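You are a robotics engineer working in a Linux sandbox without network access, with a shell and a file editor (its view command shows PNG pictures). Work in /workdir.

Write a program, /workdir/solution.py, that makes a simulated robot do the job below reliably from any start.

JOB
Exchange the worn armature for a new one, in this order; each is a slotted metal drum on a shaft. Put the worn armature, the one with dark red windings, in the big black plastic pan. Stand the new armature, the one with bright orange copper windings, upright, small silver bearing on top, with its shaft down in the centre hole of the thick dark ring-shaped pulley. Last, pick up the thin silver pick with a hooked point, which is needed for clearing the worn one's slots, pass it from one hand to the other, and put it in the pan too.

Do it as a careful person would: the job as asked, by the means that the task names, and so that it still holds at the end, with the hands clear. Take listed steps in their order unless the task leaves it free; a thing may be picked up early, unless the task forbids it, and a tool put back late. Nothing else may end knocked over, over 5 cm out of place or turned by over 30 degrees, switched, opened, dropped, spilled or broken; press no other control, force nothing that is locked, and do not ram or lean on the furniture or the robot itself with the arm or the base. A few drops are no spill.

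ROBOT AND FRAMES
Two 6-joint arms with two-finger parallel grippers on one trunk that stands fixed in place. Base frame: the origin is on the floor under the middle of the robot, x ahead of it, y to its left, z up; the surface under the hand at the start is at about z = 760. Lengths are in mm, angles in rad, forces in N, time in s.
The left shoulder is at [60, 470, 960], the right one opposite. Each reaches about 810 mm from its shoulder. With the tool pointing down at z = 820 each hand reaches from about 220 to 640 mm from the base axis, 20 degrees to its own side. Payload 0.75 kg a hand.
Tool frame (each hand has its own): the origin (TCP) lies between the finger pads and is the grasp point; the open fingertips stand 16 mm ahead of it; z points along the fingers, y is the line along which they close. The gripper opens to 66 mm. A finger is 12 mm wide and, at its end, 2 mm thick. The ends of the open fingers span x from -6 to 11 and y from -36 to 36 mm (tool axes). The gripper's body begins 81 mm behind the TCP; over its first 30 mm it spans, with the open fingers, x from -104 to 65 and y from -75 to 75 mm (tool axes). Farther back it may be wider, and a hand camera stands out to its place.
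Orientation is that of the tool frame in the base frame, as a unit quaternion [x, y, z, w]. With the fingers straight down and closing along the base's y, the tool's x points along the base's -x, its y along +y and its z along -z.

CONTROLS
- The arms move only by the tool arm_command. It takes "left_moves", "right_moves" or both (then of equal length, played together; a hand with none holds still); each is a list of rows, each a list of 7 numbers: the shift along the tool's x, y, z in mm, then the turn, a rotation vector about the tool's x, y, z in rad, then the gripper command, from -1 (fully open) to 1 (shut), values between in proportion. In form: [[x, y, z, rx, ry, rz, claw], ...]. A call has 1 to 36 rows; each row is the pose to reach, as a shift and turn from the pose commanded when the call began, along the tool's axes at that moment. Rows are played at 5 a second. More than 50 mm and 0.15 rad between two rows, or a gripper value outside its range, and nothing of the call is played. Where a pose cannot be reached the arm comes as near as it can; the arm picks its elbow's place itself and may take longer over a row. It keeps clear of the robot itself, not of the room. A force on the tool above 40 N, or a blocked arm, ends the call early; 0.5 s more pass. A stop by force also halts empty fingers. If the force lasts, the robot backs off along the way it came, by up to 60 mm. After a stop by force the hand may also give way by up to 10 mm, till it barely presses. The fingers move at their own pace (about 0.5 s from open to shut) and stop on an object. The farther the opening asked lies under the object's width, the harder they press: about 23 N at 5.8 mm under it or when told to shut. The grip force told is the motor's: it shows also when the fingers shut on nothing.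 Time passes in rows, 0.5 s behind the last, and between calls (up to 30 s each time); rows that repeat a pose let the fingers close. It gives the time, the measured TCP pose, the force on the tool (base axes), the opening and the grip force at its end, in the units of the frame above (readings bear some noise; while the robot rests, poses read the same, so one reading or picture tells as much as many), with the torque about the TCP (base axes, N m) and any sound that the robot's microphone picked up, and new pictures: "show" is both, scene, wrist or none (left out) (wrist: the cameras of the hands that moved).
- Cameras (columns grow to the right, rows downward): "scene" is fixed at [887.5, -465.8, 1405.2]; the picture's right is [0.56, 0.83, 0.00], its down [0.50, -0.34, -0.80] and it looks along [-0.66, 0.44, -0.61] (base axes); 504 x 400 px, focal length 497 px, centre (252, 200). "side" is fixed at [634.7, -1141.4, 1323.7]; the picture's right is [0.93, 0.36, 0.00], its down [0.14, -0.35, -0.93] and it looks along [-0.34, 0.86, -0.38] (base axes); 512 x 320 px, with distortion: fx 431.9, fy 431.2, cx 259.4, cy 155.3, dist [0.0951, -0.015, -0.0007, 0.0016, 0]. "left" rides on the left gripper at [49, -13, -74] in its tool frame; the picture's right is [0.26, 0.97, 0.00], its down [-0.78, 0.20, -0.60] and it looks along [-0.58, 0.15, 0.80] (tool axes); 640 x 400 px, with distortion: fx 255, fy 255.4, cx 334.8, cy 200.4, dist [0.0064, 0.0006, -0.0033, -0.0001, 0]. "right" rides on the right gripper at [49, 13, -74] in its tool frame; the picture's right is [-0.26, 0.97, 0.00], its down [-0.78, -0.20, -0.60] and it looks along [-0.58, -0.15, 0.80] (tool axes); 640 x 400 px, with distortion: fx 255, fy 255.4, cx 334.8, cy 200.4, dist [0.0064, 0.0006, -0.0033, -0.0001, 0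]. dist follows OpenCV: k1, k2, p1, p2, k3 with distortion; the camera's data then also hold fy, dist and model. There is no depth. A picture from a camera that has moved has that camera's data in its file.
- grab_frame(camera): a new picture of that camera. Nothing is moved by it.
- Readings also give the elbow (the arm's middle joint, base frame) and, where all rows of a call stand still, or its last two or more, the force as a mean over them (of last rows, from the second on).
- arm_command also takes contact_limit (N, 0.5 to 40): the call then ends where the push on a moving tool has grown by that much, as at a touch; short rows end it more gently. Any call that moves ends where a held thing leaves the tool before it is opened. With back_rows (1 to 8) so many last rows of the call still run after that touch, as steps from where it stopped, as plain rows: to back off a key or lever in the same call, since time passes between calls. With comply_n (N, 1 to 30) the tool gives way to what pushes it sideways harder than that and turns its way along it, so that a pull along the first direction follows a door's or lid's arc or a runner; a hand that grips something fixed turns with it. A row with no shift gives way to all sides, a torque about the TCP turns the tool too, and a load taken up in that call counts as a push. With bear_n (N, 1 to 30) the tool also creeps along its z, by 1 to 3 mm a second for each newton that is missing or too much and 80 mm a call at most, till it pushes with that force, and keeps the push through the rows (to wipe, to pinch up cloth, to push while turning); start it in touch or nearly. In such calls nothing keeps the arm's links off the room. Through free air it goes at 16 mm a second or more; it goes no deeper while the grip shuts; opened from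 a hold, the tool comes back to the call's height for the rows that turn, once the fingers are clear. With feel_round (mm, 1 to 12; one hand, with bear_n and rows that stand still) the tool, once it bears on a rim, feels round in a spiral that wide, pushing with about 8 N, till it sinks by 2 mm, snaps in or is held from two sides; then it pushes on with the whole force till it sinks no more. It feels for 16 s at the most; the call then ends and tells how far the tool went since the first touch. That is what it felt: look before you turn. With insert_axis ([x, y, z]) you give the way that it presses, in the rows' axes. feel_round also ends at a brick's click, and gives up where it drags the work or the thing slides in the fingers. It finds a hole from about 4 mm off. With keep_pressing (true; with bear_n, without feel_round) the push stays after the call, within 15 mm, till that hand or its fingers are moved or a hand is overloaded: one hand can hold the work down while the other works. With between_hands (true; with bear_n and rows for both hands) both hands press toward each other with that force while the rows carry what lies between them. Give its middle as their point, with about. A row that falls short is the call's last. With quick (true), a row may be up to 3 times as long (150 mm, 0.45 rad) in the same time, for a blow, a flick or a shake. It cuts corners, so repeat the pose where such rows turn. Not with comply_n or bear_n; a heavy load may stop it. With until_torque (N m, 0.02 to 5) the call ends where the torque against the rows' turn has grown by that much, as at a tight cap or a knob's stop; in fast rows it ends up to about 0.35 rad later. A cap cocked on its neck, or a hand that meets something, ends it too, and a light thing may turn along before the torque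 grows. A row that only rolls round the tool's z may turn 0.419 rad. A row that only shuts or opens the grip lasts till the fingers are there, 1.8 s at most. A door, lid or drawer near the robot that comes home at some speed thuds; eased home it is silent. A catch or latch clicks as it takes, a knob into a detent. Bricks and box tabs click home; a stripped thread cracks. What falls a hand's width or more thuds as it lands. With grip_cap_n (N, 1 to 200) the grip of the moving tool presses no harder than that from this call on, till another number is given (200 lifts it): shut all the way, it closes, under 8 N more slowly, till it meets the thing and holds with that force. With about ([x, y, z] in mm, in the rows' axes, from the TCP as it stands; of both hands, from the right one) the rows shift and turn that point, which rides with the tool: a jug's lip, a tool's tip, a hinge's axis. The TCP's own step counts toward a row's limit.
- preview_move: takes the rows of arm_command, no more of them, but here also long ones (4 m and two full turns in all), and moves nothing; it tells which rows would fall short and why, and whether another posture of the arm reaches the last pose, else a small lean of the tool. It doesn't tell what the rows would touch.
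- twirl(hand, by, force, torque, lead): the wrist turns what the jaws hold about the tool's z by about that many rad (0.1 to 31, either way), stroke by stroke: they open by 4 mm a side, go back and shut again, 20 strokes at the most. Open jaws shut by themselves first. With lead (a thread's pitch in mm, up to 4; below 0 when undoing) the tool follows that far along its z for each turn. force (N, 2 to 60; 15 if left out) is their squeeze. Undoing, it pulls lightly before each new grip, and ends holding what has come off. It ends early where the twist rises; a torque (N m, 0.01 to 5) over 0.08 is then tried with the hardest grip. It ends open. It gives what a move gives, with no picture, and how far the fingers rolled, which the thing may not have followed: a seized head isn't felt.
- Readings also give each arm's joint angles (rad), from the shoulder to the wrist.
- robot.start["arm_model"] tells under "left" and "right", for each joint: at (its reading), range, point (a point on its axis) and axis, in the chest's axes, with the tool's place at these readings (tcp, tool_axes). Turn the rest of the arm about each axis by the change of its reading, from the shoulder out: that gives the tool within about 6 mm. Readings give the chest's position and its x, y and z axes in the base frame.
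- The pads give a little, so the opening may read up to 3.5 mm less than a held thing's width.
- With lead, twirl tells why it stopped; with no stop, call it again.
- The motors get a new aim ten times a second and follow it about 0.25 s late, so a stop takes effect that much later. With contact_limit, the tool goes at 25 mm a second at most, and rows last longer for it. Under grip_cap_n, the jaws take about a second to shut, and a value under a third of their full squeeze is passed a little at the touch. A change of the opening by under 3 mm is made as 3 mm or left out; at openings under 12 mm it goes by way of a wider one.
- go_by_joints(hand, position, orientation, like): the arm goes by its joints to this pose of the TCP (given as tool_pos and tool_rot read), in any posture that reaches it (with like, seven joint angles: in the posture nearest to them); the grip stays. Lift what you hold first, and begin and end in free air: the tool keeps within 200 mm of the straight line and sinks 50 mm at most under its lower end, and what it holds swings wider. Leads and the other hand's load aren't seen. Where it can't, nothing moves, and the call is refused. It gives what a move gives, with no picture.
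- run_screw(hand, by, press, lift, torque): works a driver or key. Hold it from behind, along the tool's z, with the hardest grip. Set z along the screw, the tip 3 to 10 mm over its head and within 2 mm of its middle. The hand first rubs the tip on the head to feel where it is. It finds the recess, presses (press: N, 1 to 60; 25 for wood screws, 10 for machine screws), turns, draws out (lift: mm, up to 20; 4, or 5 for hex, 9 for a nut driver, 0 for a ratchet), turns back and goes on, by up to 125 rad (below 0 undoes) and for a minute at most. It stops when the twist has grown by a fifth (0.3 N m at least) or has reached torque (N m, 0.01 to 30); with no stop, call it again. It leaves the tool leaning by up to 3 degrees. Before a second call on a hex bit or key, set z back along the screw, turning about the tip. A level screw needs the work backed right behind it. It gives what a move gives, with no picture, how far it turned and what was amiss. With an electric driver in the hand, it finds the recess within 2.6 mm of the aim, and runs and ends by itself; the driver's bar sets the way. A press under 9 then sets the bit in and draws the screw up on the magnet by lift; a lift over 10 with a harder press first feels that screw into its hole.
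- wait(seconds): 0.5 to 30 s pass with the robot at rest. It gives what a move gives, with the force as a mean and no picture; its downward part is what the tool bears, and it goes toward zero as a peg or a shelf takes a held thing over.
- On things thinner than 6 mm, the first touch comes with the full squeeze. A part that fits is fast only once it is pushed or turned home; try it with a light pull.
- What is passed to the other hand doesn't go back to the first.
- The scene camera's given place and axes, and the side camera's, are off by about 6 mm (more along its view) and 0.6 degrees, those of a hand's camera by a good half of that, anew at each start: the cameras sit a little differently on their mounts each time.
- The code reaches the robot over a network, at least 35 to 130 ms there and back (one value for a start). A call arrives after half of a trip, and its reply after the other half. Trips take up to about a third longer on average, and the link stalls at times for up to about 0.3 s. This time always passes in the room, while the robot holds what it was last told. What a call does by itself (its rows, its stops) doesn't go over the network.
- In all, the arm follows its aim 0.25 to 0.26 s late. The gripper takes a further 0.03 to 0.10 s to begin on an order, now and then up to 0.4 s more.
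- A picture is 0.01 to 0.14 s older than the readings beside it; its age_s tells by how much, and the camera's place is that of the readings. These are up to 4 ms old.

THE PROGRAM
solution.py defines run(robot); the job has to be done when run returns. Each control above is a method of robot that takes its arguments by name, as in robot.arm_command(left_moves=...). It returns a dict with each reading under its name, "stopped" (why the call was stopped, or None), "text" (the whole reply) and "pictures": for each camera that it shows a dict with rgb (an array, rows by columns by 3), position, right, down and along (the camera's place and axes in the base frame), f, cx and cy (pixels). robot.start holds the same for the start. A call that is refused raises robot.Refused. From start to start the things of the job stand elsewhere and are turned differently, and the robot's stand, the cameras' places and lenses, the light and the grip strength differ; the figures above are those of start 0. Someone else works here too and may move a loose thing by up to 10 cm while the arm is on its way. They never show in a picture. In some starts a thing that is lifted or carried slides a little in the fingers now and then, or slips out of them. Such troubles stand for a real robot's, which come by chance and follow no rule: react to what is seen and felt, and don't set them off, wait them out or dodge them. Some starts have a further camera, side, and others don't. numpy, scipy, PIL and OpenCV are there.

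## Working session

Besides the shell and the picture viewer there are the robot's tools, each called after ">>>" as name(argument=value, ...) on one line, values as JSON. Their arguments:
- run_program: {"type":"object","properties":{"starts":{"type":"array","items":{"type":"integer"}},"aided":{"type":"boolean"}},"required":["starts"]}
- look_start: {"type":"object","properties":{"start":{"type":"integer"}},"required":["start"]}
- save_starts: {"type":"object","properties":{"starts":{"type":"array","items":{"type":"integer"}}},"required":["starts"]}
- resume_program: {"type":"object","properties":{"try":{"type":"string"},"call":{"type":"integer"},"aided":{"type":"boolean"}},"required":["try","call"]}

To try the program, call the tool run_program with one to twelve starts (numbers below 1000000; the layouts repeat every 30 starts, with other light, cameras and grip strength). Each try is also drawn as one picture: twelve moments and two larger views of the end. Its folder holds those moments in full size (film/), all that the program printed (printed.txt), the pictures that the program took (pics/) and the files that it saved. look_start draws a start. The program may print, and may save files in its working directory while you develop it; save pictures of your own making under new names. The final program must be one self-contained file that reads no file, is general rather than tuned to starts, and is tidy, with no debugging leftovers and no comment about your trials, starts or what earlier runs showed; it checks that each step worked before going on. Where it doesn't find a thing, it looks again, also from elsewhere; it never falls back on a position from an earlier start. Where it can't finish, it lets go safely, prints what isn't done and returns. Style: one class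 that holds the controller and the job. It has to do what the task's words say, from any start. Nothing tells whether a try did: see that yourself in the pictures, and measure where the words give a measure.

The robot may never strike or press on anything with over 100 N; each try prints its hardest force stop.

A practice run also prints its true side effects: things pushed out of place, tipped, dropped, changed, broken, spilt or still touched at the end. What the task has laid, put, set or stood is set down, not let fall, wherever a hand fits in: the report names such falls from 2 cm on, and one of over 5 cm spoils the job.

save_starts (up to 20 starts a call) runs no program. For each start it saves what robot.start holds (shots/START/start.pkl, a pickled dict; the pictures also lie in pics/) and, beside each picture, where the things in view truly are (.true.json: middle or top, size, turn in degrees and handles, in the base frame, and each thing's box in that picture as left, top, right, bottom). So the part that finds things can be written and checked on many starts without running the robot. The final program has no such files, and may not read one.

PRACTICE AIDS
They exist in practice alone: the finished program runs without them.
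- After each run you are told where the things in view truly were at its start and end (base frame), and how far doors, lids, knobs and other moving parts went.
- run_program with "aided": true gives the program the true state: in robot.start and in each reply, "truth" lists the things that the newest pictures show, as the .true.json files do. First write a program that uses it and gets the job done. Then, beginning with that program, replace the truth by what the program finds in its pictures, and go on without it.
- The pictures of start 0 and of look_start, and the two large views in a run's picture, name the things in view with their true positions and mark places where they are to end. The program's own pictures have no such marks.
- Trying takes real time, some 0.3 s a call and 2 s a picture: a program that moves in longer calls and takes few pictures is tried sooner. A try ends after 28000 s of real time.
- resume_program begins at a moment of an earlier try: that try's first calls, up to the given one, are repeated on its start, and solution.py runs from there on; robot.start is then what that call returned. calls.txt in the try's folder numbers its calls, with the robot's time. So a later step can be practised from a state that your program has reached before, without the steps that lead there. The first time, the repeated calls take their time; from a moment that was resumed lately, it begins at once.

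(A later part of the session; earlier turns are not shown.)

```bash
cd /workdir; cut -c1-190 runs/007_start3/trace.txt | sed -n '12,200p'
```

```text
[10 t26]  move r [413  14 951] err [0.7 0.7 1. ] 0.2 F [-13 -21  -3] gap 65.90 
[11 t26] spot#5 r pulley True [469.7  52.4 790. ] tilt 0 az 0 (s0.81 w1.17) true [470  50 778] tilt 0 yaw -90.0 off [-0.1 -0.1  0.   0.7  0.6 -6.2]
[11 t26] >> bin_worn
[11 t26] >> locate right pan
[12 t31]  move r [ 387 -340 1093] err [ 0.1  0.2 -0. ] 0.5 F [ 0  0 -9] gap 65.90 
[13 t31] spot#6 r pan True [ 406.  -326.7  815. ] tilt 0 az 147 (s0.84 w1.24) true [ 408 -324  789] tilt 0 yaw 149.0 off [-0.1 -0.1  0.   0.7  0.6 -6.2]
[13 t31] >> take_armature right worn
[13 t31] >> locate right worn
[14 t35]  move r [ 467 -113  987] err [ 0.3 -0.4  2.3] 0.4 F [-15 -15  -5] gap 65.90 
[15 t35] spot#7 r worn True [504.5 -93.6 815. ] tilt 0 az 0 (s0.73 w1.01) true [503 -97 815] tilt 0 yaw 54.0 off [-0.1 -0.1  0.   0.7  0.1 -7. ]
[16 t37]  move r [ 492 -103  939] err [0.6 1.3 1. ] 0.6 F [-13 -11  -1] gap 44.20 
[17 t37] spot#8 r worn True [503.5 -94.3 815. ] tilt 0 az 0 (s0.58 w0.92) true [503 -97 815] tilt 0 yaw 54.0 off [-0.2 -0.1  0.   0.7  0.2 -7. ]
[18 t39]  move r [498 -98 895] err [ 1.3  0.5 -1.9] 0.1 F [3 3 7] gap 44.20 
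[19 t40]  move r [498 -98 895] err [-0.  -0.5 -2.4] 0.4 F [13 11  0] gap 44.20 
[20 t41]  move r [498 -98 895] err [-0.4 -0.7 -2.4] 0.5 F [ 7  5 -2] gap 44.20 
[21 t42]  move r [498 -98 895] err [-1.4 -0.8 -5. ] 0.7 F [20 15  0] gap 44.20 
[22 t42] spot#9 r worn True [502.9 -94.4 815. ] tilt 0 az 0 (s0.58 w0.89) true [503 -97 815] tilt 0 yaw 54.0 off [-0.2 -0.1  0.   0.7  0.2 -6.9]
[23 t44]  move r [503 -94 861] err [2.  2.5 1.3] 0.6 F [-18 -15   0] gap 44.20 
[24 t45]  move r [503 -94 861] err [0.5 0.9 0.6] 0.2 F [ 6  6 -1] gap 44.20 
[25 t45] spot#10 r worn True [502.6 -94.2 815. ] tilt 0 az 0 (s0.51 w0.81) true [503 -97 815] tilt 0 yaw 54.0 off [-0.2 -0.1  0.   0.8  0.2 -7. ]
[26 t46]  move r [502 -94 861] err [-1.4 -1.5 -5.1] 0.7 F [19 16  0] gap 44.20 
[27 t47]  move r [502 -94 861] err [1.6 0.8 0.3] 0.3 F [ 7  6 -5] gap 44.20 
[28 t49]  grip r [36 30 26  0  0]  gap 26.60 22.60 
[29 t51]  move r [503 -93 891] err [ 0.8  1.3 -9.3] 0.7 F [  2   1 -14] gap 26.60 
[30 t51] HELD#11 True neck [ 2.2 -0.7 15.9] pitch 17 roll -0.6 c [502.9 -93.8 834.2] tilt 6 (s0.43 w0.73) true [503 -97 833] tilt 1 yaw 54.0
[30 t51] << take_armature True
[30 t51] >> carry right
[31 t58]  move r [ 414 -341  945] err [2.3 2.6 4. ] 1.2 F [2 0 2] gap 26.60 
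[31 t58] << carry True
[32 t58] HELD#12 True neck [ 2.5 -0.6 14.7] pitch 20 roll -0.3 c [ 404.6 -339.6  904.3] tilt 18 (s0.34 w0.60) true [ 406 -340  902] tilt 9 yaw 14.0
[33 t60]  move r [ 413 -342  944] err [ 1.4  0.8 -1.3] 0.5 F [17  6 -4] gap 26.60 
[33 t60] >> touch_down right
[34 t62]  move r [ 413 -342  872] err [0.6 1.3 2.5] 0.4 F [2 1 1] gap 26.60 
[35 t63]  move r [ 413 -342  872] err [-0.5  2.1  0.1] 0.6 F [0 1 0] gap 26.60 
[36 t64]  move r [ 413 -342  872] err [-0.3  0.6  0. ] 0.4 F [11  4 -9] gap 26.60 
[37 t66]  move r [ 413 -342  855] err [ 5.7  0.6 10.4] 1.7 F [ 5  2 14] gap 26.60 
[38 t69]  move r [ 459 -342  829] err [4.6 2.1 1.8] 0.8 F [-11  -5   7] gap 26.20 
[38 t69] >> let_go right
[39 t70]  grip r [29 44 44]  gap 44.20 0.20 
[40 t72]  move r [ 459 -339  888] err [ 0.1  1.4 -2.7] 0.5 F [ 0 -1 -9] gap 44.20 
[40 t72] >> locate right worn
[41 t74]  move r [ 435 -341  971] err [-0.6  0.2  1. ] 0.6 F [ 0  0 -9] gap 44.20 
[42 t74] spot#13 r worn True [ 416.7 -343.3  801.2] tilt 53 az 0 (s0.59 w0.83) true [ 416 -344  801] tilt 53 yaw 42.0 off [-0.2 -0.1  0.   0.8  0.2 -7. ]
[42 t74] << bin_worn True
[43 t77]  move r [ 320 -430 1000] err [ 0.6 -0.7  2.5] 0.9 F [13  2  1] gap 44.20 
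[43 t77] >> survey left new
[44 t82]  move l [ 406  177 1027] err [0.1 0.8 1.8] 0.8 F [-15  13  -8] gap 65.90 
[45 t82] spot#14 l pulley True [469.2  55.7 790. ] tilt 0 az 0 (s0.85 w1.24) true [470  50 778] tilt 0 yaw -90.0 off [-1.2 -0.1 -0.1  3.6 -0.4  1. ]
[45 t82] spot#15 l new False [366.  273.8 814.7] tilt 0 az 0 (-) true [366 290 815] tilt 0 yaw -51.0 off [-1.2 -0.1 -0.1  3.6 -0.4  1. ]
[46 t86]  move l [ 400  159 1027] err [-0.9 -1.8  0.2] 0.8 F [-5  3  0] gap 65.90 
[47 t86] spot#16 l pulley True [469.1  56.  790. ] tilt 0 az 0 (s0.80 w1.11) true [470  50 778] tilt 0 yaw -90.0 off [-1.6 -0.1 -0.1  4.4 -0.8  2.1]
[47 t86] spot#17 l new True [365.5 302.1 815. ] tilt 0 az 0 (s0.67 w0.93) true [366 290 815] tilt 0 yaw -51.0 off [-2.5  0.  -0.1  5.6 -0.7  1.9]
[47 t86] >> locate left pulley
[48 t89]  move l [430  75 960] err [0.4 0.1 2.5] 0.1 F [-14  15  -3] gap 65.90 
[49 t89] spot#18 l pulley True [470.1  55.1 790. ] tilt 0 az 0 (s0.76 w1.13) true [470  50 778] tilt 0 yaw -90.0 off [-2.3  0.1 -0.1  5.5 -1.   2.1]
[49 t89] >> seat_new
[49 t89] >> take_armature left new
[49 t89] >> locate left new
[50 t92]  move l [357 304 991] err [-1.8 -0.4  1.5] 0.4 F [13 -7  2] gap 65.90 
[51 t92] spot#19 l new True [370.9 295.4 815. ] tilt 0 az 0 (s0.69 w0.97) true [366 290 815] tilt 0 yaw -51.0 off [-2.2  0.2 -0.1  5.6 -1.6  2.2]
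[52 t94]  move l [357 303 939] err [0.5 0.1 1.5] 0.3 F [14 -5  1] gap 44.20 
[53 t94] spot#20 l new True [371.1 293.5 815. ] tilt 0 az 0 (s0.61 w0.86) true [366 290 815] tilt 0 yaw -51.0 off [-2.   0.3 -0.1  5.3 -1.6  2.3]
[54 t97]  move l [365 296 895] err [-0.5 -0.9  1.6] 0.4 F [ 1 -1  6] gap 44.20 
[55 t97] spot#21 l new True [371.3 292.9 815. ] tilt 0 az 0 (s0.45 w0.76) (s0.53 w0.87) true [366 290 815] tilt 0 yaw -51.0 off [-2.   0.3 -0.2  5.3 -1.6  2.3]
[56 t99]  move l [371 292 861] err [ 0.  -1.4 -0.3] 0.4 F [ 2 -2  6] gap 44.20 
[57 t99] spot#22 l new True [371.5 292.1 815. ] tilt 0 az 0 (s0.51 w0.84) true [366 290 815] tilt 0 yaw -51.0 off [-1.9  0.2 -0.2  5.2 -1.7  2.4]
[58 t100]  move l [371 292 861] err [1.9 0.6 1.1] 0.2 F [-2  0 -9] gap 44.20 
[59 t101]  move l [371 292 861] err [-0.  -1.8  1.8] 0.6 F [13 -6 -4] gap 44.20 
[60 t102]  move l [371 292 861] err [-1.2 -0.1  0.4] 0.2 F [ 3 -1  3] gap 44.20 
[61 t104]  grip l [36 30 26  0  0]  gap 26.20 22.60 
[62 t106]  move l [369 292 891] err [ 1.5 -0.5  1.8] 0.6 F [  1   0 -16] gap 26.20 
[63 t106] HELD#23 True neck [ 0.5  0.2 13.5] pitch 11 roll 0.0 c [373.4 291.4 847.7] tilt 0 (s0.53 w0.83) true [368 289 848] tilt 1 yaw -51.0
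[63 t106] << take_armature True
[63 t106] >> carry left
[64 t112]  move l [468  56 920] err [ 0.8 -0.1  0.5] 0.2 F [-1  1  1] gap 26.20 
[64 t112] << carry True
[65 t112] HELD#24 True neck [ 0.4 -0.1 13.7] pitch 11 roll -0.2 c [470.7  54.8 875.3] tilt 0 (s0.51 w0.78) true [467  53 874] tilt 0 yaw -68.0
[66 t114]  move l [468  56 910] err [ 0.5 -1.1  0.7] 0.3 F [ 18 -18  -2] gap 26.20 
[67 t114] HELD#25 True neck [-2.8  0.5 14.5] pitch 20 roll 0.5 c [469.8  54.9 865.9] tilt 8 (s0.38 w0.64) true [467  52 864] tilt 0 yaw -68.0
[67 t114] >> touch_down left
[68 t116]  move l [468  56 870] err [0.3 0.4 1.2] 0.2 F [1 0 0] gap 26.20 
[69 t118]  move l [468  56 852] err [ 3.1 -2.2 11.1] 1.2 F [10 -8 13] gap 26.20 
[69 t118] >> let_go left
[70 t120]  grip l [29 44 44]  gap 44.20 0.00 
[71 t122]  move l [461  64 915] err [-0.4  0.1 -9. ] 1.2 F [-1  0 -8] gap 44.20 
[71 t122] >> locate left new
[72 t124]  move l [433  73 982] err [ 0.2 -0.6  5.6] 0.5 F [ 15 -15   0] gap 44.20 
[73 t124] spot#26 l new True [478.1  52.7 815. ] tilt 0 az 0 (s0.64 w0.90) true [469  52 818] tilt 0 yaw -69.0 off [-2.   0.4 -0.3  5.4 -1.9  2.4]
[73 t124] << seat_new True
[73 t124] >> take_pick left
[73 t124] >> locate left pick
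[73 t124] >> overview pick
[75 t127]  move l [314  44 925] err [-2.2  2.7 -2.3] 0.9 F [ 3 -5  5] gap 44.20 
[76 t127] spot#27 l pick True [326.7  59.4 763.5] tilt 0 az -72 (0.62) true [318  79 764] tilt 0 yaw -71.0 off [-2.   0.4 -0.3  5.4 -1.9  2.4]
[77 t133]  move l [332  42 856] err [ 0.5 -0.2  1.6] 0.3 F [ 2 -3  5] gap 26.20 
[78 t133] spot#28 l pick False [326.7  59.4 763.5] tilt 0 az -72 (0.36) (0.36) true [318  79 764] tilt 0 yaw -71.0 off [-2.   0.4 -0.3  5.4 -1.9  2.4]
[79 t135]  move l [332  42 887] err [ 1.   0.4 -6.1] 0.6 F [ 1 -2 -8] gap 26.20 
[79 t135] << take_pick False
[79 t135] >> take_pick left
[79 t135] >> locate left pick
[80 t138]  move l [322  63 925] err [-0.3 -0.5  0.4] 0.4 F [-1  2  3] gap 26.20 
[81 t138] spot#29 l pick True [327.4  59.2 763.5] tilt 0 az -70 (0.66) true [318  79 764] tilt 0 yaw -71.0 off [-2.   0.4 -0.3  5.4 -1.9  2.4]
[82 t142]  move l [333  42 856] err [1.2 0.3 2.5] 0.4 F [ 1 -4  5] gap 26.20 
[83 t142] spot#30 l pick False [327.4  59.2 763.5] tilt 0 az -70 (0.36) (0.36) true [318  79 764] tilt 0 yaw -71.0 off [-2.   0.4 -0.3  5.4 -1.9  2.4]
[84 t145]  move l [334  42 888] err [ 0.7  0.9 -5.7] 1.0 F [ 0  1 -9] gap 26.20 
[84 t145] << take_pick False
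[84 t145] >> take_pick left
[84 t145] >> locate left pick
[85 t148]  move l [323  62 925] err [ 0.2 -0.8  1.4] 0.2 F [ 2 -2  6] gap 26.20 
[86 t148] spot#31 l pick True [327.2  58.5 763.5] tilt 0 az -72 (0.65) true [318  79 764] tilt 0 yaw -71.0 off [-2.   0.4 -0.3  5.4 -1.9  2.4]
[87 t152]  move l [332  41 856] err [-0.2 -1.   2.8] 0.4 F [ 2 -3  5] gap 26.20 
[88 t152] spot#32 l pick False [327.2  58.5 763.5] tilt 0 az -72 (0.34) (0.34) true [318  79 764] tilt 0 yaw -71.0 off [-2.   0.4 -0.3  5.4 -1.9  2.4]
[89 t155]  move l [332  40 888] err [-0.   0.7 -4.1] 0.6 F [  0   1 -10] gap 26.20 
[89 t155] << take_pick False
[90 t156]  move r [ 320 -430 1000] err [-0.4 -0.2  0.6] 0.1 F [-11  -3  -6] gap 44.20 
```

View /workdir/runs/007_start3/film.png

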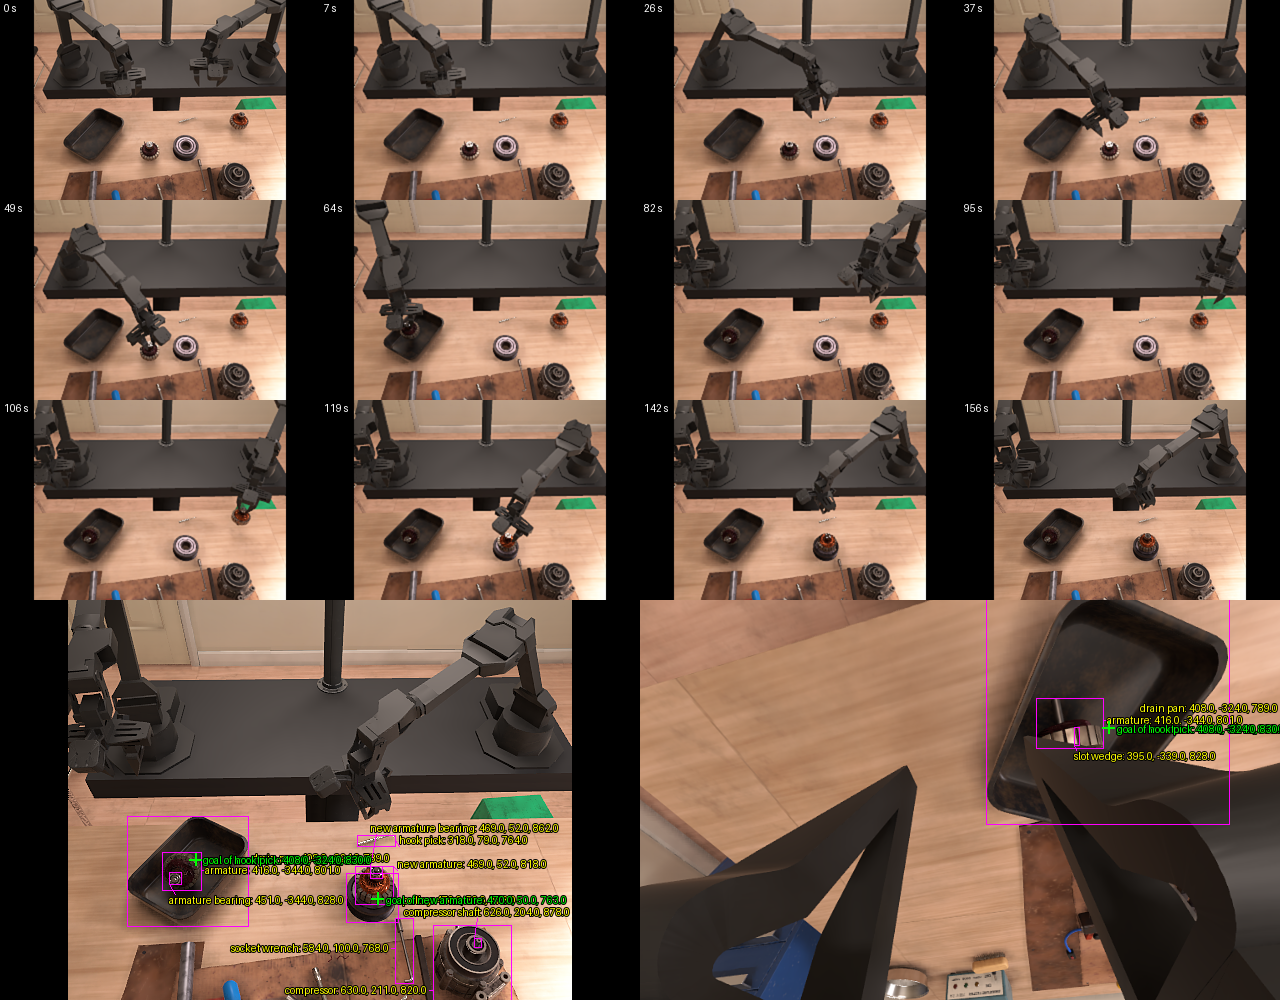

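```bash
cd /workdir; ls; ls dev; wc -l dev/*.py; cat dev/build.sh
```

```text
__pycache__
dev
pics
runs
shots
solution.py
start0
view
arm.py
base.py
build.sh
col.py
common.py
ctl.py
dbg.py
det.py
e4.py
exp1.py
exp2.py
exp3.py
fing.py
fing2.py
fing3.py
fing4.py
fr.py
job.py
kin.py
probe.py
sh.py
t1.py
t10.py
t11.py
t12.py
t13.py
t2.py
t3.py
t4.py
t5.py
t6.py
t7.py
t8.py
t9.py
v0.py
views.pkl
vis.py
   32 dev/arm.py
   55 dev/base.py
   37 dev/col.py
   35 dev/common.py
  363 dev/ctl.py
   25 dev/dbg.py
  120 dev/det.py
   37 dev/e4.py
   25 dev/exp1.py
   27 dev/exp2.py
   23 dev/exp3.py
   18 dev/fing.py
   38 dev/fing2.py
   23 dev/fing3.py
   49 dev/fing4.py
   17 dev/fr.py
  273 dev/job.py
   18 dev/kin.py
   66 dev/probe.py
   12 dev/sh.py
   22 dev/t1.py
   19 dev/t10.py
   13 dev/t11.py
   19 dev/t12.py
   17 dev/t13.py
   12 dev/t2.py
   17 dev/t3.py
   16 dev/t4.py
   30 dev/t5.py
   16 dev/t6.py
   43 dev/t7.py
   15 dev/t8.py
   30 dev/t9.py
   86 dev/v0.py
  224 dev/vis.py
 1872 total
#!/bin/bash
# usage: build.sh extra files...
cd /workdir/dev
cat vis.py det.py arm.py ctl.py "$@" | grep -v '^from \(vis\|det\|arm\|ctl\) import' > ../solution.py
python -m py_compile ../solution.py
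```

```bash
cd /workdir/dev; cat vis.py det.py
```

```text
from types import SimpleNamespace

import cv2
import numpy as np
from scipy.ndimage import gaussian_filter1d
from scipy.spatial.transform import Rotation

BENCH = 760.0
UP = np.array([0.0, 0.0, 1.0])


def unit(v):
    return np.asarray(v, float) / max(np.linalg.norm(v), 1e-9)


def rot(v):
    """Rotation matrix of a rotation vector."""
    return cv2.Rodrigues(np.array(v, float))[0]


def rotvec(R):
    return Rotation.from_matrix(R).as_rotvec()


def swing(a, b):
    """The smallest rotation that turns direction a into direction b."""
    n = np.cross(unit(a), unit(b))
    return rot(unit(n) * np.arctan2(np.linalg.norm(n), unit(a) @ unit(b)))


def ring(r, z):
    a = np.arange(40) * np.pi / 20
    return np.c_[r * np.cos(a), r * np.sin(a), np.full(40, z)]


def rounded(length, width, r, z):
    a = (np.arange(4)[:, None] + np.linspace(0, 1, 7)).ravel() * np.pi / 2
    corner = np.repeat([[1, 1], [-1, 1], [-1, -1], [1, -1]], 7, axis=0) * [length / 2 - r, width / 2 - r]
    return np.c_[corner + r * np.c_[np.cos(a), np.sin(a)], np.full(28, z)]


def turned(*steps):
    """A body of revolution as a stack of convex parts: (points, material)."""
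    return [(np.vstack([ring(r0, z0), ring(r1, z1)]), material) for z0, r0, z1, r1, material in steps]


def armature(winding):
    return turned((0, 4.7, 34, 4.7, 'shaft'), (34, 27.7, 44, 31, winding), (44, 38, 64, 38, 'metal'),
                  (64, 31.4, 72.5, 29.3, winding), (72.5, 20, 81, 14, winding), (81, 13, 91.5, 13, 'commutator'),
                  (95.5, 11, 103, 11, 'metal'), (103, 4.7, 110, 4.7, 'shaft'))


MODELS = {
    'worn': armature('wine'),
    'new': armature('copper'),
    'pulley': turned((0, 52, 35, 52, 'black'), (36, 40.3, 36, 40.3, 'plate'), (35, 22.5, 35, 22.5, 'seal'),
                     (35, 17.5, 35, 17.5, 'bore')),
    'pan': [(np.vstack([rounded(191, 131, 24, 0), rounded(220, 160, 30, 55), rounded(220, 160, 30, 58)]), 'black')],
}
FINGER = np.array([[-2, 0, 16], [8.1, 0, 16], [-2, 2.05, 16], [7.8, 2.05, 16], [-21.7, 5.5, -38],
                   [22.1, 5.5, -38], [-21.7, 25.7, -38], [18.65, 25.7, -38]])
FINGER_ROOT = np.array([[x, y, z] for x in (-23, 23) for y in (4, 28) for z in (-38, -62)])


def fingers(gap, parts=(FINGER,)):
    return [((part + [0, gap / 2 - 0.1, 0]) * [1, side, 1], 'black') for side in (1, -1) for part in parts]


def ramp(x, low, high):
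    return np.clip((x - low) / (high - low), 0, 1)


def camera(picture):
    """An undistorted picture with its pinhole camera; free marks the pixels that may be used."""
    K = np.array([[picture['f'], 0, picture['cx'] - 0.5],
                  [0, picture.get('fy', picture['f']), picture['cy'] - 0.5], [0, 0, 1]])
    rgb = picture['rgb']
    if 'dist' in picture:
        maps = cv2.initUndistortRectifyMap(K, np.array(picture['dist'], float), None, K, rgb.shape[1::-1], cv2.CV_32FC1)
        rgb = cv2.remap(rgb, *maps, cv2.INTER_CUBIC, borderMode=cv2.BORDER_REPLICATE)
    u, _, vt = np.linalg.svd(np.array([picture['right'], picture['down'], picture['along']], float))
    cam = SimpleNamespace(K=K, R=u @ vt, p=np.array(picture['position'], float), rgb=rgb,
                          free=np.ones(rgb.shape[:2], np.uint8))
    smooth = cv2.GaussianBlur(rgb.astype(np.float32), (0, 0), 0.6)
    mix = np.float32([[1 / 3, 1, 0], [1 / 3, -1, 1], [1 / 3, 0, -1]])
    cam.level, cam.tone = smooth / 255 @ mix, np.log(smooth + 6) @ mix
    strip = sample(cam.tone, project(cam, level_grid([230, -520], [480, 520], 5, BENCH)), cv2.INTER_NEAREST)
    warmth = strip[..., 1] + strip[..., 2]
    wood = (strip[..., 0] > 4.5) & (strip[..., 0] < 5.4) & (warmth > 0.25) & (warmth < 0.7)
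    cam.tone -= np.median(strip[wood], axis=0) if wood.sum() > 100 else np.float32([5.1, 0.25, 0.2])
    light, red, yellow = cam.tone.transpose(2, 0, 1)
    cam.looks = {
        'copper': ramp(red, 0.15, 0.35) * ramp(yellow, 0.03, 0.15) * ramp(red - yellow / 2, 0.05, 0.15),
        'wine': ramp(red - yellow, 0.15, 0.3) * ramp(red, -0.05, 0.05) * ramp(yellow, 0.15, 0.05) * ramp(light, -0.6, -0.9),
        'black': ramp(light, -0.45, -0.8) * ramp(red, 0.2, 0.08),
        'plate': ramp(yellow, -0.1, -0.18) * ramp(red, 0.15, 0.05) * ramp(light, -1.5, -1.1) * ramp(light, 0.3, 0.1),
        'metal': ramp(light, -0.1, -0.4) * ramp(red, 0.35, 0.2),
        'bench': ramp(light, -0.6, -0.3) * ramp(red, 0.22, 0.1),
    }
    return cam


def level_grid(low, high, step, z):
    x, y = np.meshgrid(np.arange(low[0], high[0] + 0.01, step), np.arange(low[1], high[1] + 0.01, step))
    return np.dstack([x, y, np.full_like(x, z)])


def project(cam, points):
    q = (points - cam.p) @ (cam.K @ cam.R).T
    return q[..., :2] / np.maximum(q[..., 2:], 1.0)


def ray(cam, pixel):
    return unit(cam.R.T @ np.linalg.solve(cam.K, [pixel[0], pixel[1], 1.0]))


def on_level(cam, pixel, z):
    d = ray(cam, pixel)
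    return cam.p + d * (z - cam.p[2]) / min(d[2], -0.05)


def sample(image, pixels, method=cv2.INTER_LINEAR):
    pixels = np.float32(pixels)
    return cv2.remap(image, pixels[..., 0], pixels[..., 1], method)


def render(cam, model, R, p):
    """For each pixel, the number (from 1) of the model's part that shows there."""
    parts = np.zeros(cam.free.shape, np.uint8)
    height = (cam.p - p) @ R[:, 2]
    below = sum(points[:, 2].min() < height for points, _ in model)
    for i in [*range(len(model) - 1, below - 1, -1), *range(below)]:
        corners = np.clip(project(cam, model[i][0] @ R.T + p), -4000, 4000)
        cv2.fillConvexPoly(parts, cv2.convexHull(np.int32(corners * 16 + 0.5)), i + 1, cv2.LINE_8, 4)
    return parts


def edges(cam, model, R, p, reach, skip=()):
    """Visible outline points of a model: place, normal, offset of the nearest edge (px), weight, part."""
    parts, rows = render(cam, model, R, p), [np.zeros((0, 8))]
    materials = np.array([''] + [material for _, material in model])
    steps = np.arange(-np.ceil(reach) - 2, np.ceil(reach) + 2.1, 0.5)
    for i, (points, material) in enumerate(model):
        world = points @ R.T + p
        hull = world[cv2.convexHull(np.float32(project(cam, world)), returnPoints=False).ravel()]
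        hull = np.vstack([hull, hull[:1]])
        depth = (hull - cam.p) @ cam.R[2]
        if material in skip or len(hull) < 4 or depth.min() < 10:
            continue
        sides = np.diff(project(cam, hull), axis=0)
        lengths = np.linalg.norm(sides, axis=1) + 1e-9
        run = np.r_[0, np.cumsum(lengths)]
        count = int(np.clip(run[-1] / 2.5, 16, 300))
        at = (np.arange(count) + 0.5) * run[-1] / count
        j = np.searchsorted(run, at) - 1
        share = (at - run[j]) / lengths[j]
        share = share / depth[j + 1] / (share / depth[j + 1] + (1 - share) / depth[j])
        place = hull[j] + (hull[j + 1] - hull[j]) * share[:, None]
        pixel, tangent = project(cam, place)[:, None], (sides[j] / lengths[j, None])[:, None]
        normal = tangent[..., ::-1] * [1, -1]
        line = pixel + normal * steps[:, None]
        inner, outer = sample(parts, pixel + normal * [[-1.2], [1.2]], cv2.INTER_NEAREST).T
        shown = (inner == i + 1) & (materials[outer] != material) & sample(cam.free, line, cv2.INTER_NEAREST).all(axis=1)
        if shown.sum() < 3:
            continue
        strip = sum(sample(cam.level, line + tangent * shift) for shift in (-0.8, 0, 0.8)) / 3
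        rise = (strip[:, 4:] - strip[:, :-4]) * [1, 1.5, 1.5] * shown[:, None, None]
        rise = gaussian_filter1d(rise, 1.6, axis=0, mode='wrap')
        rise = np.linalg.norm(rise, axis=2) / np.maximum(gaussian_filter1d(shown * 1.0, 1.6, mode='wrap'), 0.3)[:, None]
        peaks = (rise[:, 1:-1] >= rise[:, 2:]) & (rise[:, 1:-1] > rise[:, :-2])
        worth = peaks * np.sqrt(rise[:, 1:-1]) * np.exp(-0.75 * (steps[3:-3] / reach) ** 2)
        k, n = worth.argmax(axis=1) + 1, np.arange(count)
        before, peak, after = rise[n, k - 1], rise[n, k], rise[n, k + 1]
        offset = steps[k + 2] + np.clip(0.25 * (before - after) / np.minimum(before - 2 * peak + after, -1e-6), -0.5, 0.5)
        weight = np.clip(peak / (strip[n, k + 2, 0] + 0.15) / 0.2, 0, 1) * peaks.any(axis=1)
        rows.append(np.c_[place, normal[:, 0], offset, weight * min(1, run[-1] / count / 2.5), np.full(count, i)][shown])
    return np.vstack(rows)


def edge_jacobian(cam, found, centre):
    """Pixels that each outline point moves along its normal per shift (mm) and turn about centre (rad)."""
    M = cam.K @ cam.R
    q, normal = (found[:, :3] - cam.p) @ M.T, found[:, 3:5]
    shift = (normal @ M[:2] - (normal * q[:, :2]).sum(axis=1)[:, None] / q[:, 2:] * M[2]) / q[:, 2:]
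    return np.c_[shift, np.cross(found[:, :3] - centre, shift)]


def fit(cam, model, R, p, spread, reaches=(6, 4, 3, 2, 2, 1.5), skip=(), keep=None):
    """Move a model onto the picture's edges; spread is how far its shift and turn are known already."""
    prior, total = np.diag(1 / np.square(spread)), np.zeros(6)
    middle = np.vstack([points for points, _ in model]).mean(axis=0)
    support, info, found = 0.0, prior, np.zeros((0, 8))
    for reach in reaches:
        found = edges(cam, model, R, p, reach, skip)
        if keep:
            found = found[keep((found[:, :3] - p) @ R)]
        if len(found) < 12:
            return SimpleNamespace(R=R, p=p, support=0.0, info=prior, found=found)
        centre = R @ middle + p
        J, weight = edge_jacobian(cam, found, centre), found[:, 6]
        for _ in range(4):
            info = (J.T * weight) @ J / 4
            step = np.linalg.solve(info + prior, (J.T * weight) @ found[:, 5] / 4 - prior @ total)
            weight = found[:, 6] / (1 + np.square((found[:, 5] - J @ step) / (0.3 + reach / 4)))
        total += step
        R = rot(step[3:]) @ R
        p, support = centre + step[:3] - R @ middle, weight.mean()
    return SimpleNamespace(R=R, p=p, support=support, info=info, found=found)


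def mount_error(cam, gap):
    """Where a camera, given in its tool frame, truly sees the fingers."""
    model = fingers(gap)

    def keep(points):
        return points[:, 2] > np.where(points[:, 0] < 0, -34, -10)

    outline = edges(cam, model, np.eye(3), np.zeros(3), 1)
    outline = outline[keep(outline)][::3]
    shifts = np.mgrid[-18:18.1:1.5, -12:12.1:1.2, -18:18.1:1.5].reshape(3, -1).T
    pixels, bright = project(cam, outline[:, :3] + shifts[:, None]), cv2.GaussianBlur(cam.level[..., 0], (0, 0), 1.2)
    contrast = sample(bright, pixels + 2.5 * outline[:, 3:5]) - sample(bright, pixels - 2.5 * outline[:, 3:5])
    shift = shifts[np.clip(contrast, -0.1, 0.25).mean(axis=1).argmax()]
    return fit(cam, model, np.eye(3), shift, [20, 20, 20, 0.006, 0.006, 0.006], (4, 3, 2, 1.5, 1.5), keep=keep)
from vis import *

SIGNS = {'worn': ('wine', 55, 30), 'new': ('copper', 55, 30), 'pulley': ('plate', 36, 42), 'pan': ('black', 35, 85)}
LYING = (0.92, np.pi / 2, 2.18)


def points_of(model):
    return np.vstack([points for points, _ in model])


def resting(name, place):
    """The poses in which a thing can rest on the bench with its middle over a place."""
    turns = [np.eye(3)]
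    if name == 'pan':
        turns = [rot(UP * yaw) for yaw in np.arange(20) * np.pi / 20]
    elif name != 'pulley':
        turns += [rot(UP * yaw) @ rot([0, tilt, 0]) for tilt in LYING for yaw in np.arange(24) * np.pi / 12]
    points = points_of(MODELS[name])
    return [(R, np.r_[place[:2] - 55 * R[:2, 2], BENCH - (points @ R[2]).min()]) for R in turns]


def match(cam, name, poses, slack):
    """Colour agreement (0 to 1) and pose of the best few poses, each shifted across the view by up to slack."""
    model, (sign, _, radius) = MODELS[name], SIGNS[name]
    middle = points_of(model).mean(axis=0)
    centre = np.mean([R @ middle + p for R, p in poses], axis=0)
    scale, distance = (30 + radius) / 32, np.linalg.norm(centre - cam.p)
    pad, f = int(slack / scale), distance / scale
    aimed = SimpleNamespace(K=np.array([[f, 0, 48], [0, f, 48], [0, 0, 1]]), p=cam.p, free=np.ones((96, 96)),
                            R=cam.R @ swing(cam.R[2], centre - cam.p).T)
    u, v = np.meshgrid(*[np.arange(-48 - pad, 48 + pad)] * 2)
    sight = np.dstack([u * scale, v * scale, np.full(u.shape, distance)]) @ aimed.R
    pixels = project(cam, cam.p + sight)
    kinds = [sign, 'black' if name == 'pulley' else 'metal', 'bench']
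    seen = np.dstack([sample((2 * cam.looks[kind] - 1) * cam.free, pixels) for kind in kinds])
    if name == 'pan':
        seen[cam.p[0] + sight[..., 0] * (BENCH + 58 - cam.p[2]) / np.minimum(sight[..., 2], -1) < 175] = 0
    results = []
    for R, p in poses:
        parts = render(aimed, model, R, p)
        wanted = np.float32([[0, 0, 0]] + [[m == kinds[0], 0.6 * (m == kinds[1]), 0] for _, m in model])[parts]
        wanted[..., 2] = 0.3 * ((cv2.dilate(parts, np.ones((7, 7))) > 0) & (parts == 0))
        _, score, _, (x, y) = cv2.minMaxLoc(cv2.matchTemplate(seen, wanted, cv2.TM_CCORR))
        results.append((score, score / wanted.sum(), R, p + np.array([x - pad, y - pad, 0]) * scale @ aimed.R))
    return [result[1:] for result in sorted(results, key=lambda result: -result[0])]


def seeds(cam, name):
    """Places on the bench that show a patch of the thing's colour and size."""
    sign, height, radius = SIGNS[name]
    grid = level_grid([222, -720], [720, 720], 6, BENCH + height)
    view = sample(cam.looks[sign] * cam.free, project(cam, grid))
    patch = cv2.GaussianBlur(view, (0, 0), radius / 12) - cv2.GaussianBlur(view, (0, 0), radius / 4)
    peaks = (patch == cv2.dilate(patch, np.ones((13, 13)))) & (patch > 0.08)
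    return grid[peaks][np.argsort(-patch[peaks])][:3]


def refine(cam, name, poses, slack, spread, needed=0.4):
    """The best fit that starts from one of these poses, or None."""
    best = None
    for colour, R, p in match(cam, name, poses, slack)[:3]:
        if colour > 0.15:
            found = fit(cam, MODELS[name], R, p, spread, (5, 3, 2, 2, 1.5))
            found.worth = found.support + colour / 2
            if found.support > needed and (best is None or found.worth > best.worth):
                best = found
    return best


def find(cam, name, spread):
    """The thing at rest on the bench as this picture shows it, or None."""
    results, points = [], points_of(MODELS[name])
    for seed in seeds(cam, name):
        colour, R, p = match(cam, name, resting(name, seed), 40)[0]
        if colour > 0.1:
            height = BENCH - (points @ R[2]).min() + 55 * R[2, 2]
            place = on_level(cam, project(cam, p + 55 * R[:, 2]), height)
            results.append(refine(cam, name, resting(name, place), 12, spread))
    return max(filter(None, results), key=lambda found: found.worth, default=None)


def oddness(cam, pixels, step):
    """How much each of a grid's pixels differs from its surroundings in the way that bare steel does."""
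    tone = sample(np.dstack([cam.tone[..., 0] * 50, (cam.tone[..., 1] + cam.tone[..., 2]) * 150]) + 160, pixels)
    size = int(13 / step) * 2 + 1
    light, warmth = (t - cv2.medianBlur(np.uint8(np.clip(t, 0, 255)), size) for t in tone.transpose(2, 0, 1))
    return np.clip(ramp(np.abs(light), 4, 16) + ramp(-warmth, 4, 16), 0, 1)


def trace_pick(cam, low, high, z, ground, step, yaws):
    """Score and pose (middle of the handle, x away from the hook) of the likeliest pick in a level area."""
    grid = level_grid(np.subtract(low, 76), np.add(high, 76), step, z)
    pixels, half, best = project(cam, grid), int(76 / step), (-9.0, None)
    odd, free = oddness(cam, pixels, step), sample(cam.free, pixels, cv2.INTER_NEAREST)
    steel = np.float32(odd * free)
    clutter = np.float32(np.where(free, np.maximum(odd, 0.7 - sample(cam.looks[ground], pixels)), 0.25))
    u, v = np.meshgrid(*[np.arange(-half, half + 1) * step] * 2)

    def mean(image, weights):
        return cv2.matchTemplate(image, np.float32(weights / weights.sum()), cv2.TM_CCORR)

    for yaw in yaws:
        x, y = u * np.cos(yaw) + v * np.sin(yaw), v * np.cos(yaw) - u * np.sin(yaw)
        radius = np.where(x > -25.5, 3.5, 1.7)
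        body = ramp(np.abs(x + 15.2), 41.2, 40.2) * ramp(np.abs(y) - radius, 1, -1) / np.sqrt(radius)
        sides = [mean(clutter, (np.abs(side * y - radius - 4.2) < 3) & (np.abs(x + 13) < 39)) for side in (1, -1)]
        ends = (np.abs(y) < 4) & ((np.abs(x - 32) < 5) | (np.abs(x + 70) < 5))
        scores = mean(steel, body) - 0.9 * np.maximum(*sides) - 0.6 * mean(clutter, ends)
        _, score, _, (i, j) = cv2.minMaxLoc(scores)
        if score > best[0]:
            best = score, (rot(UP * yaw), grid[j + half, i + half])
    return best


def find_pick(cam, low, high, z=BENCH + 3.5, ground='bench'):
    """Score and pose of the pick lying in an area."""
    _, (R, p) = trace_pick(cam, low, high, z, ground, 1.6, np.arange(60) * np.pi / 30)
    yaws = np.arctan2(R[1, 0], R[0, 0]) + np.add.outer([0, np.pi], np.arange(-0.075, 0.08, 0.025)).ravel()
    middle = p[:2] - 15 * R[:2, 0]
    return trace_pick(cam, middle - 28, middle + 28, z, ground, 0.7, yaws)
```

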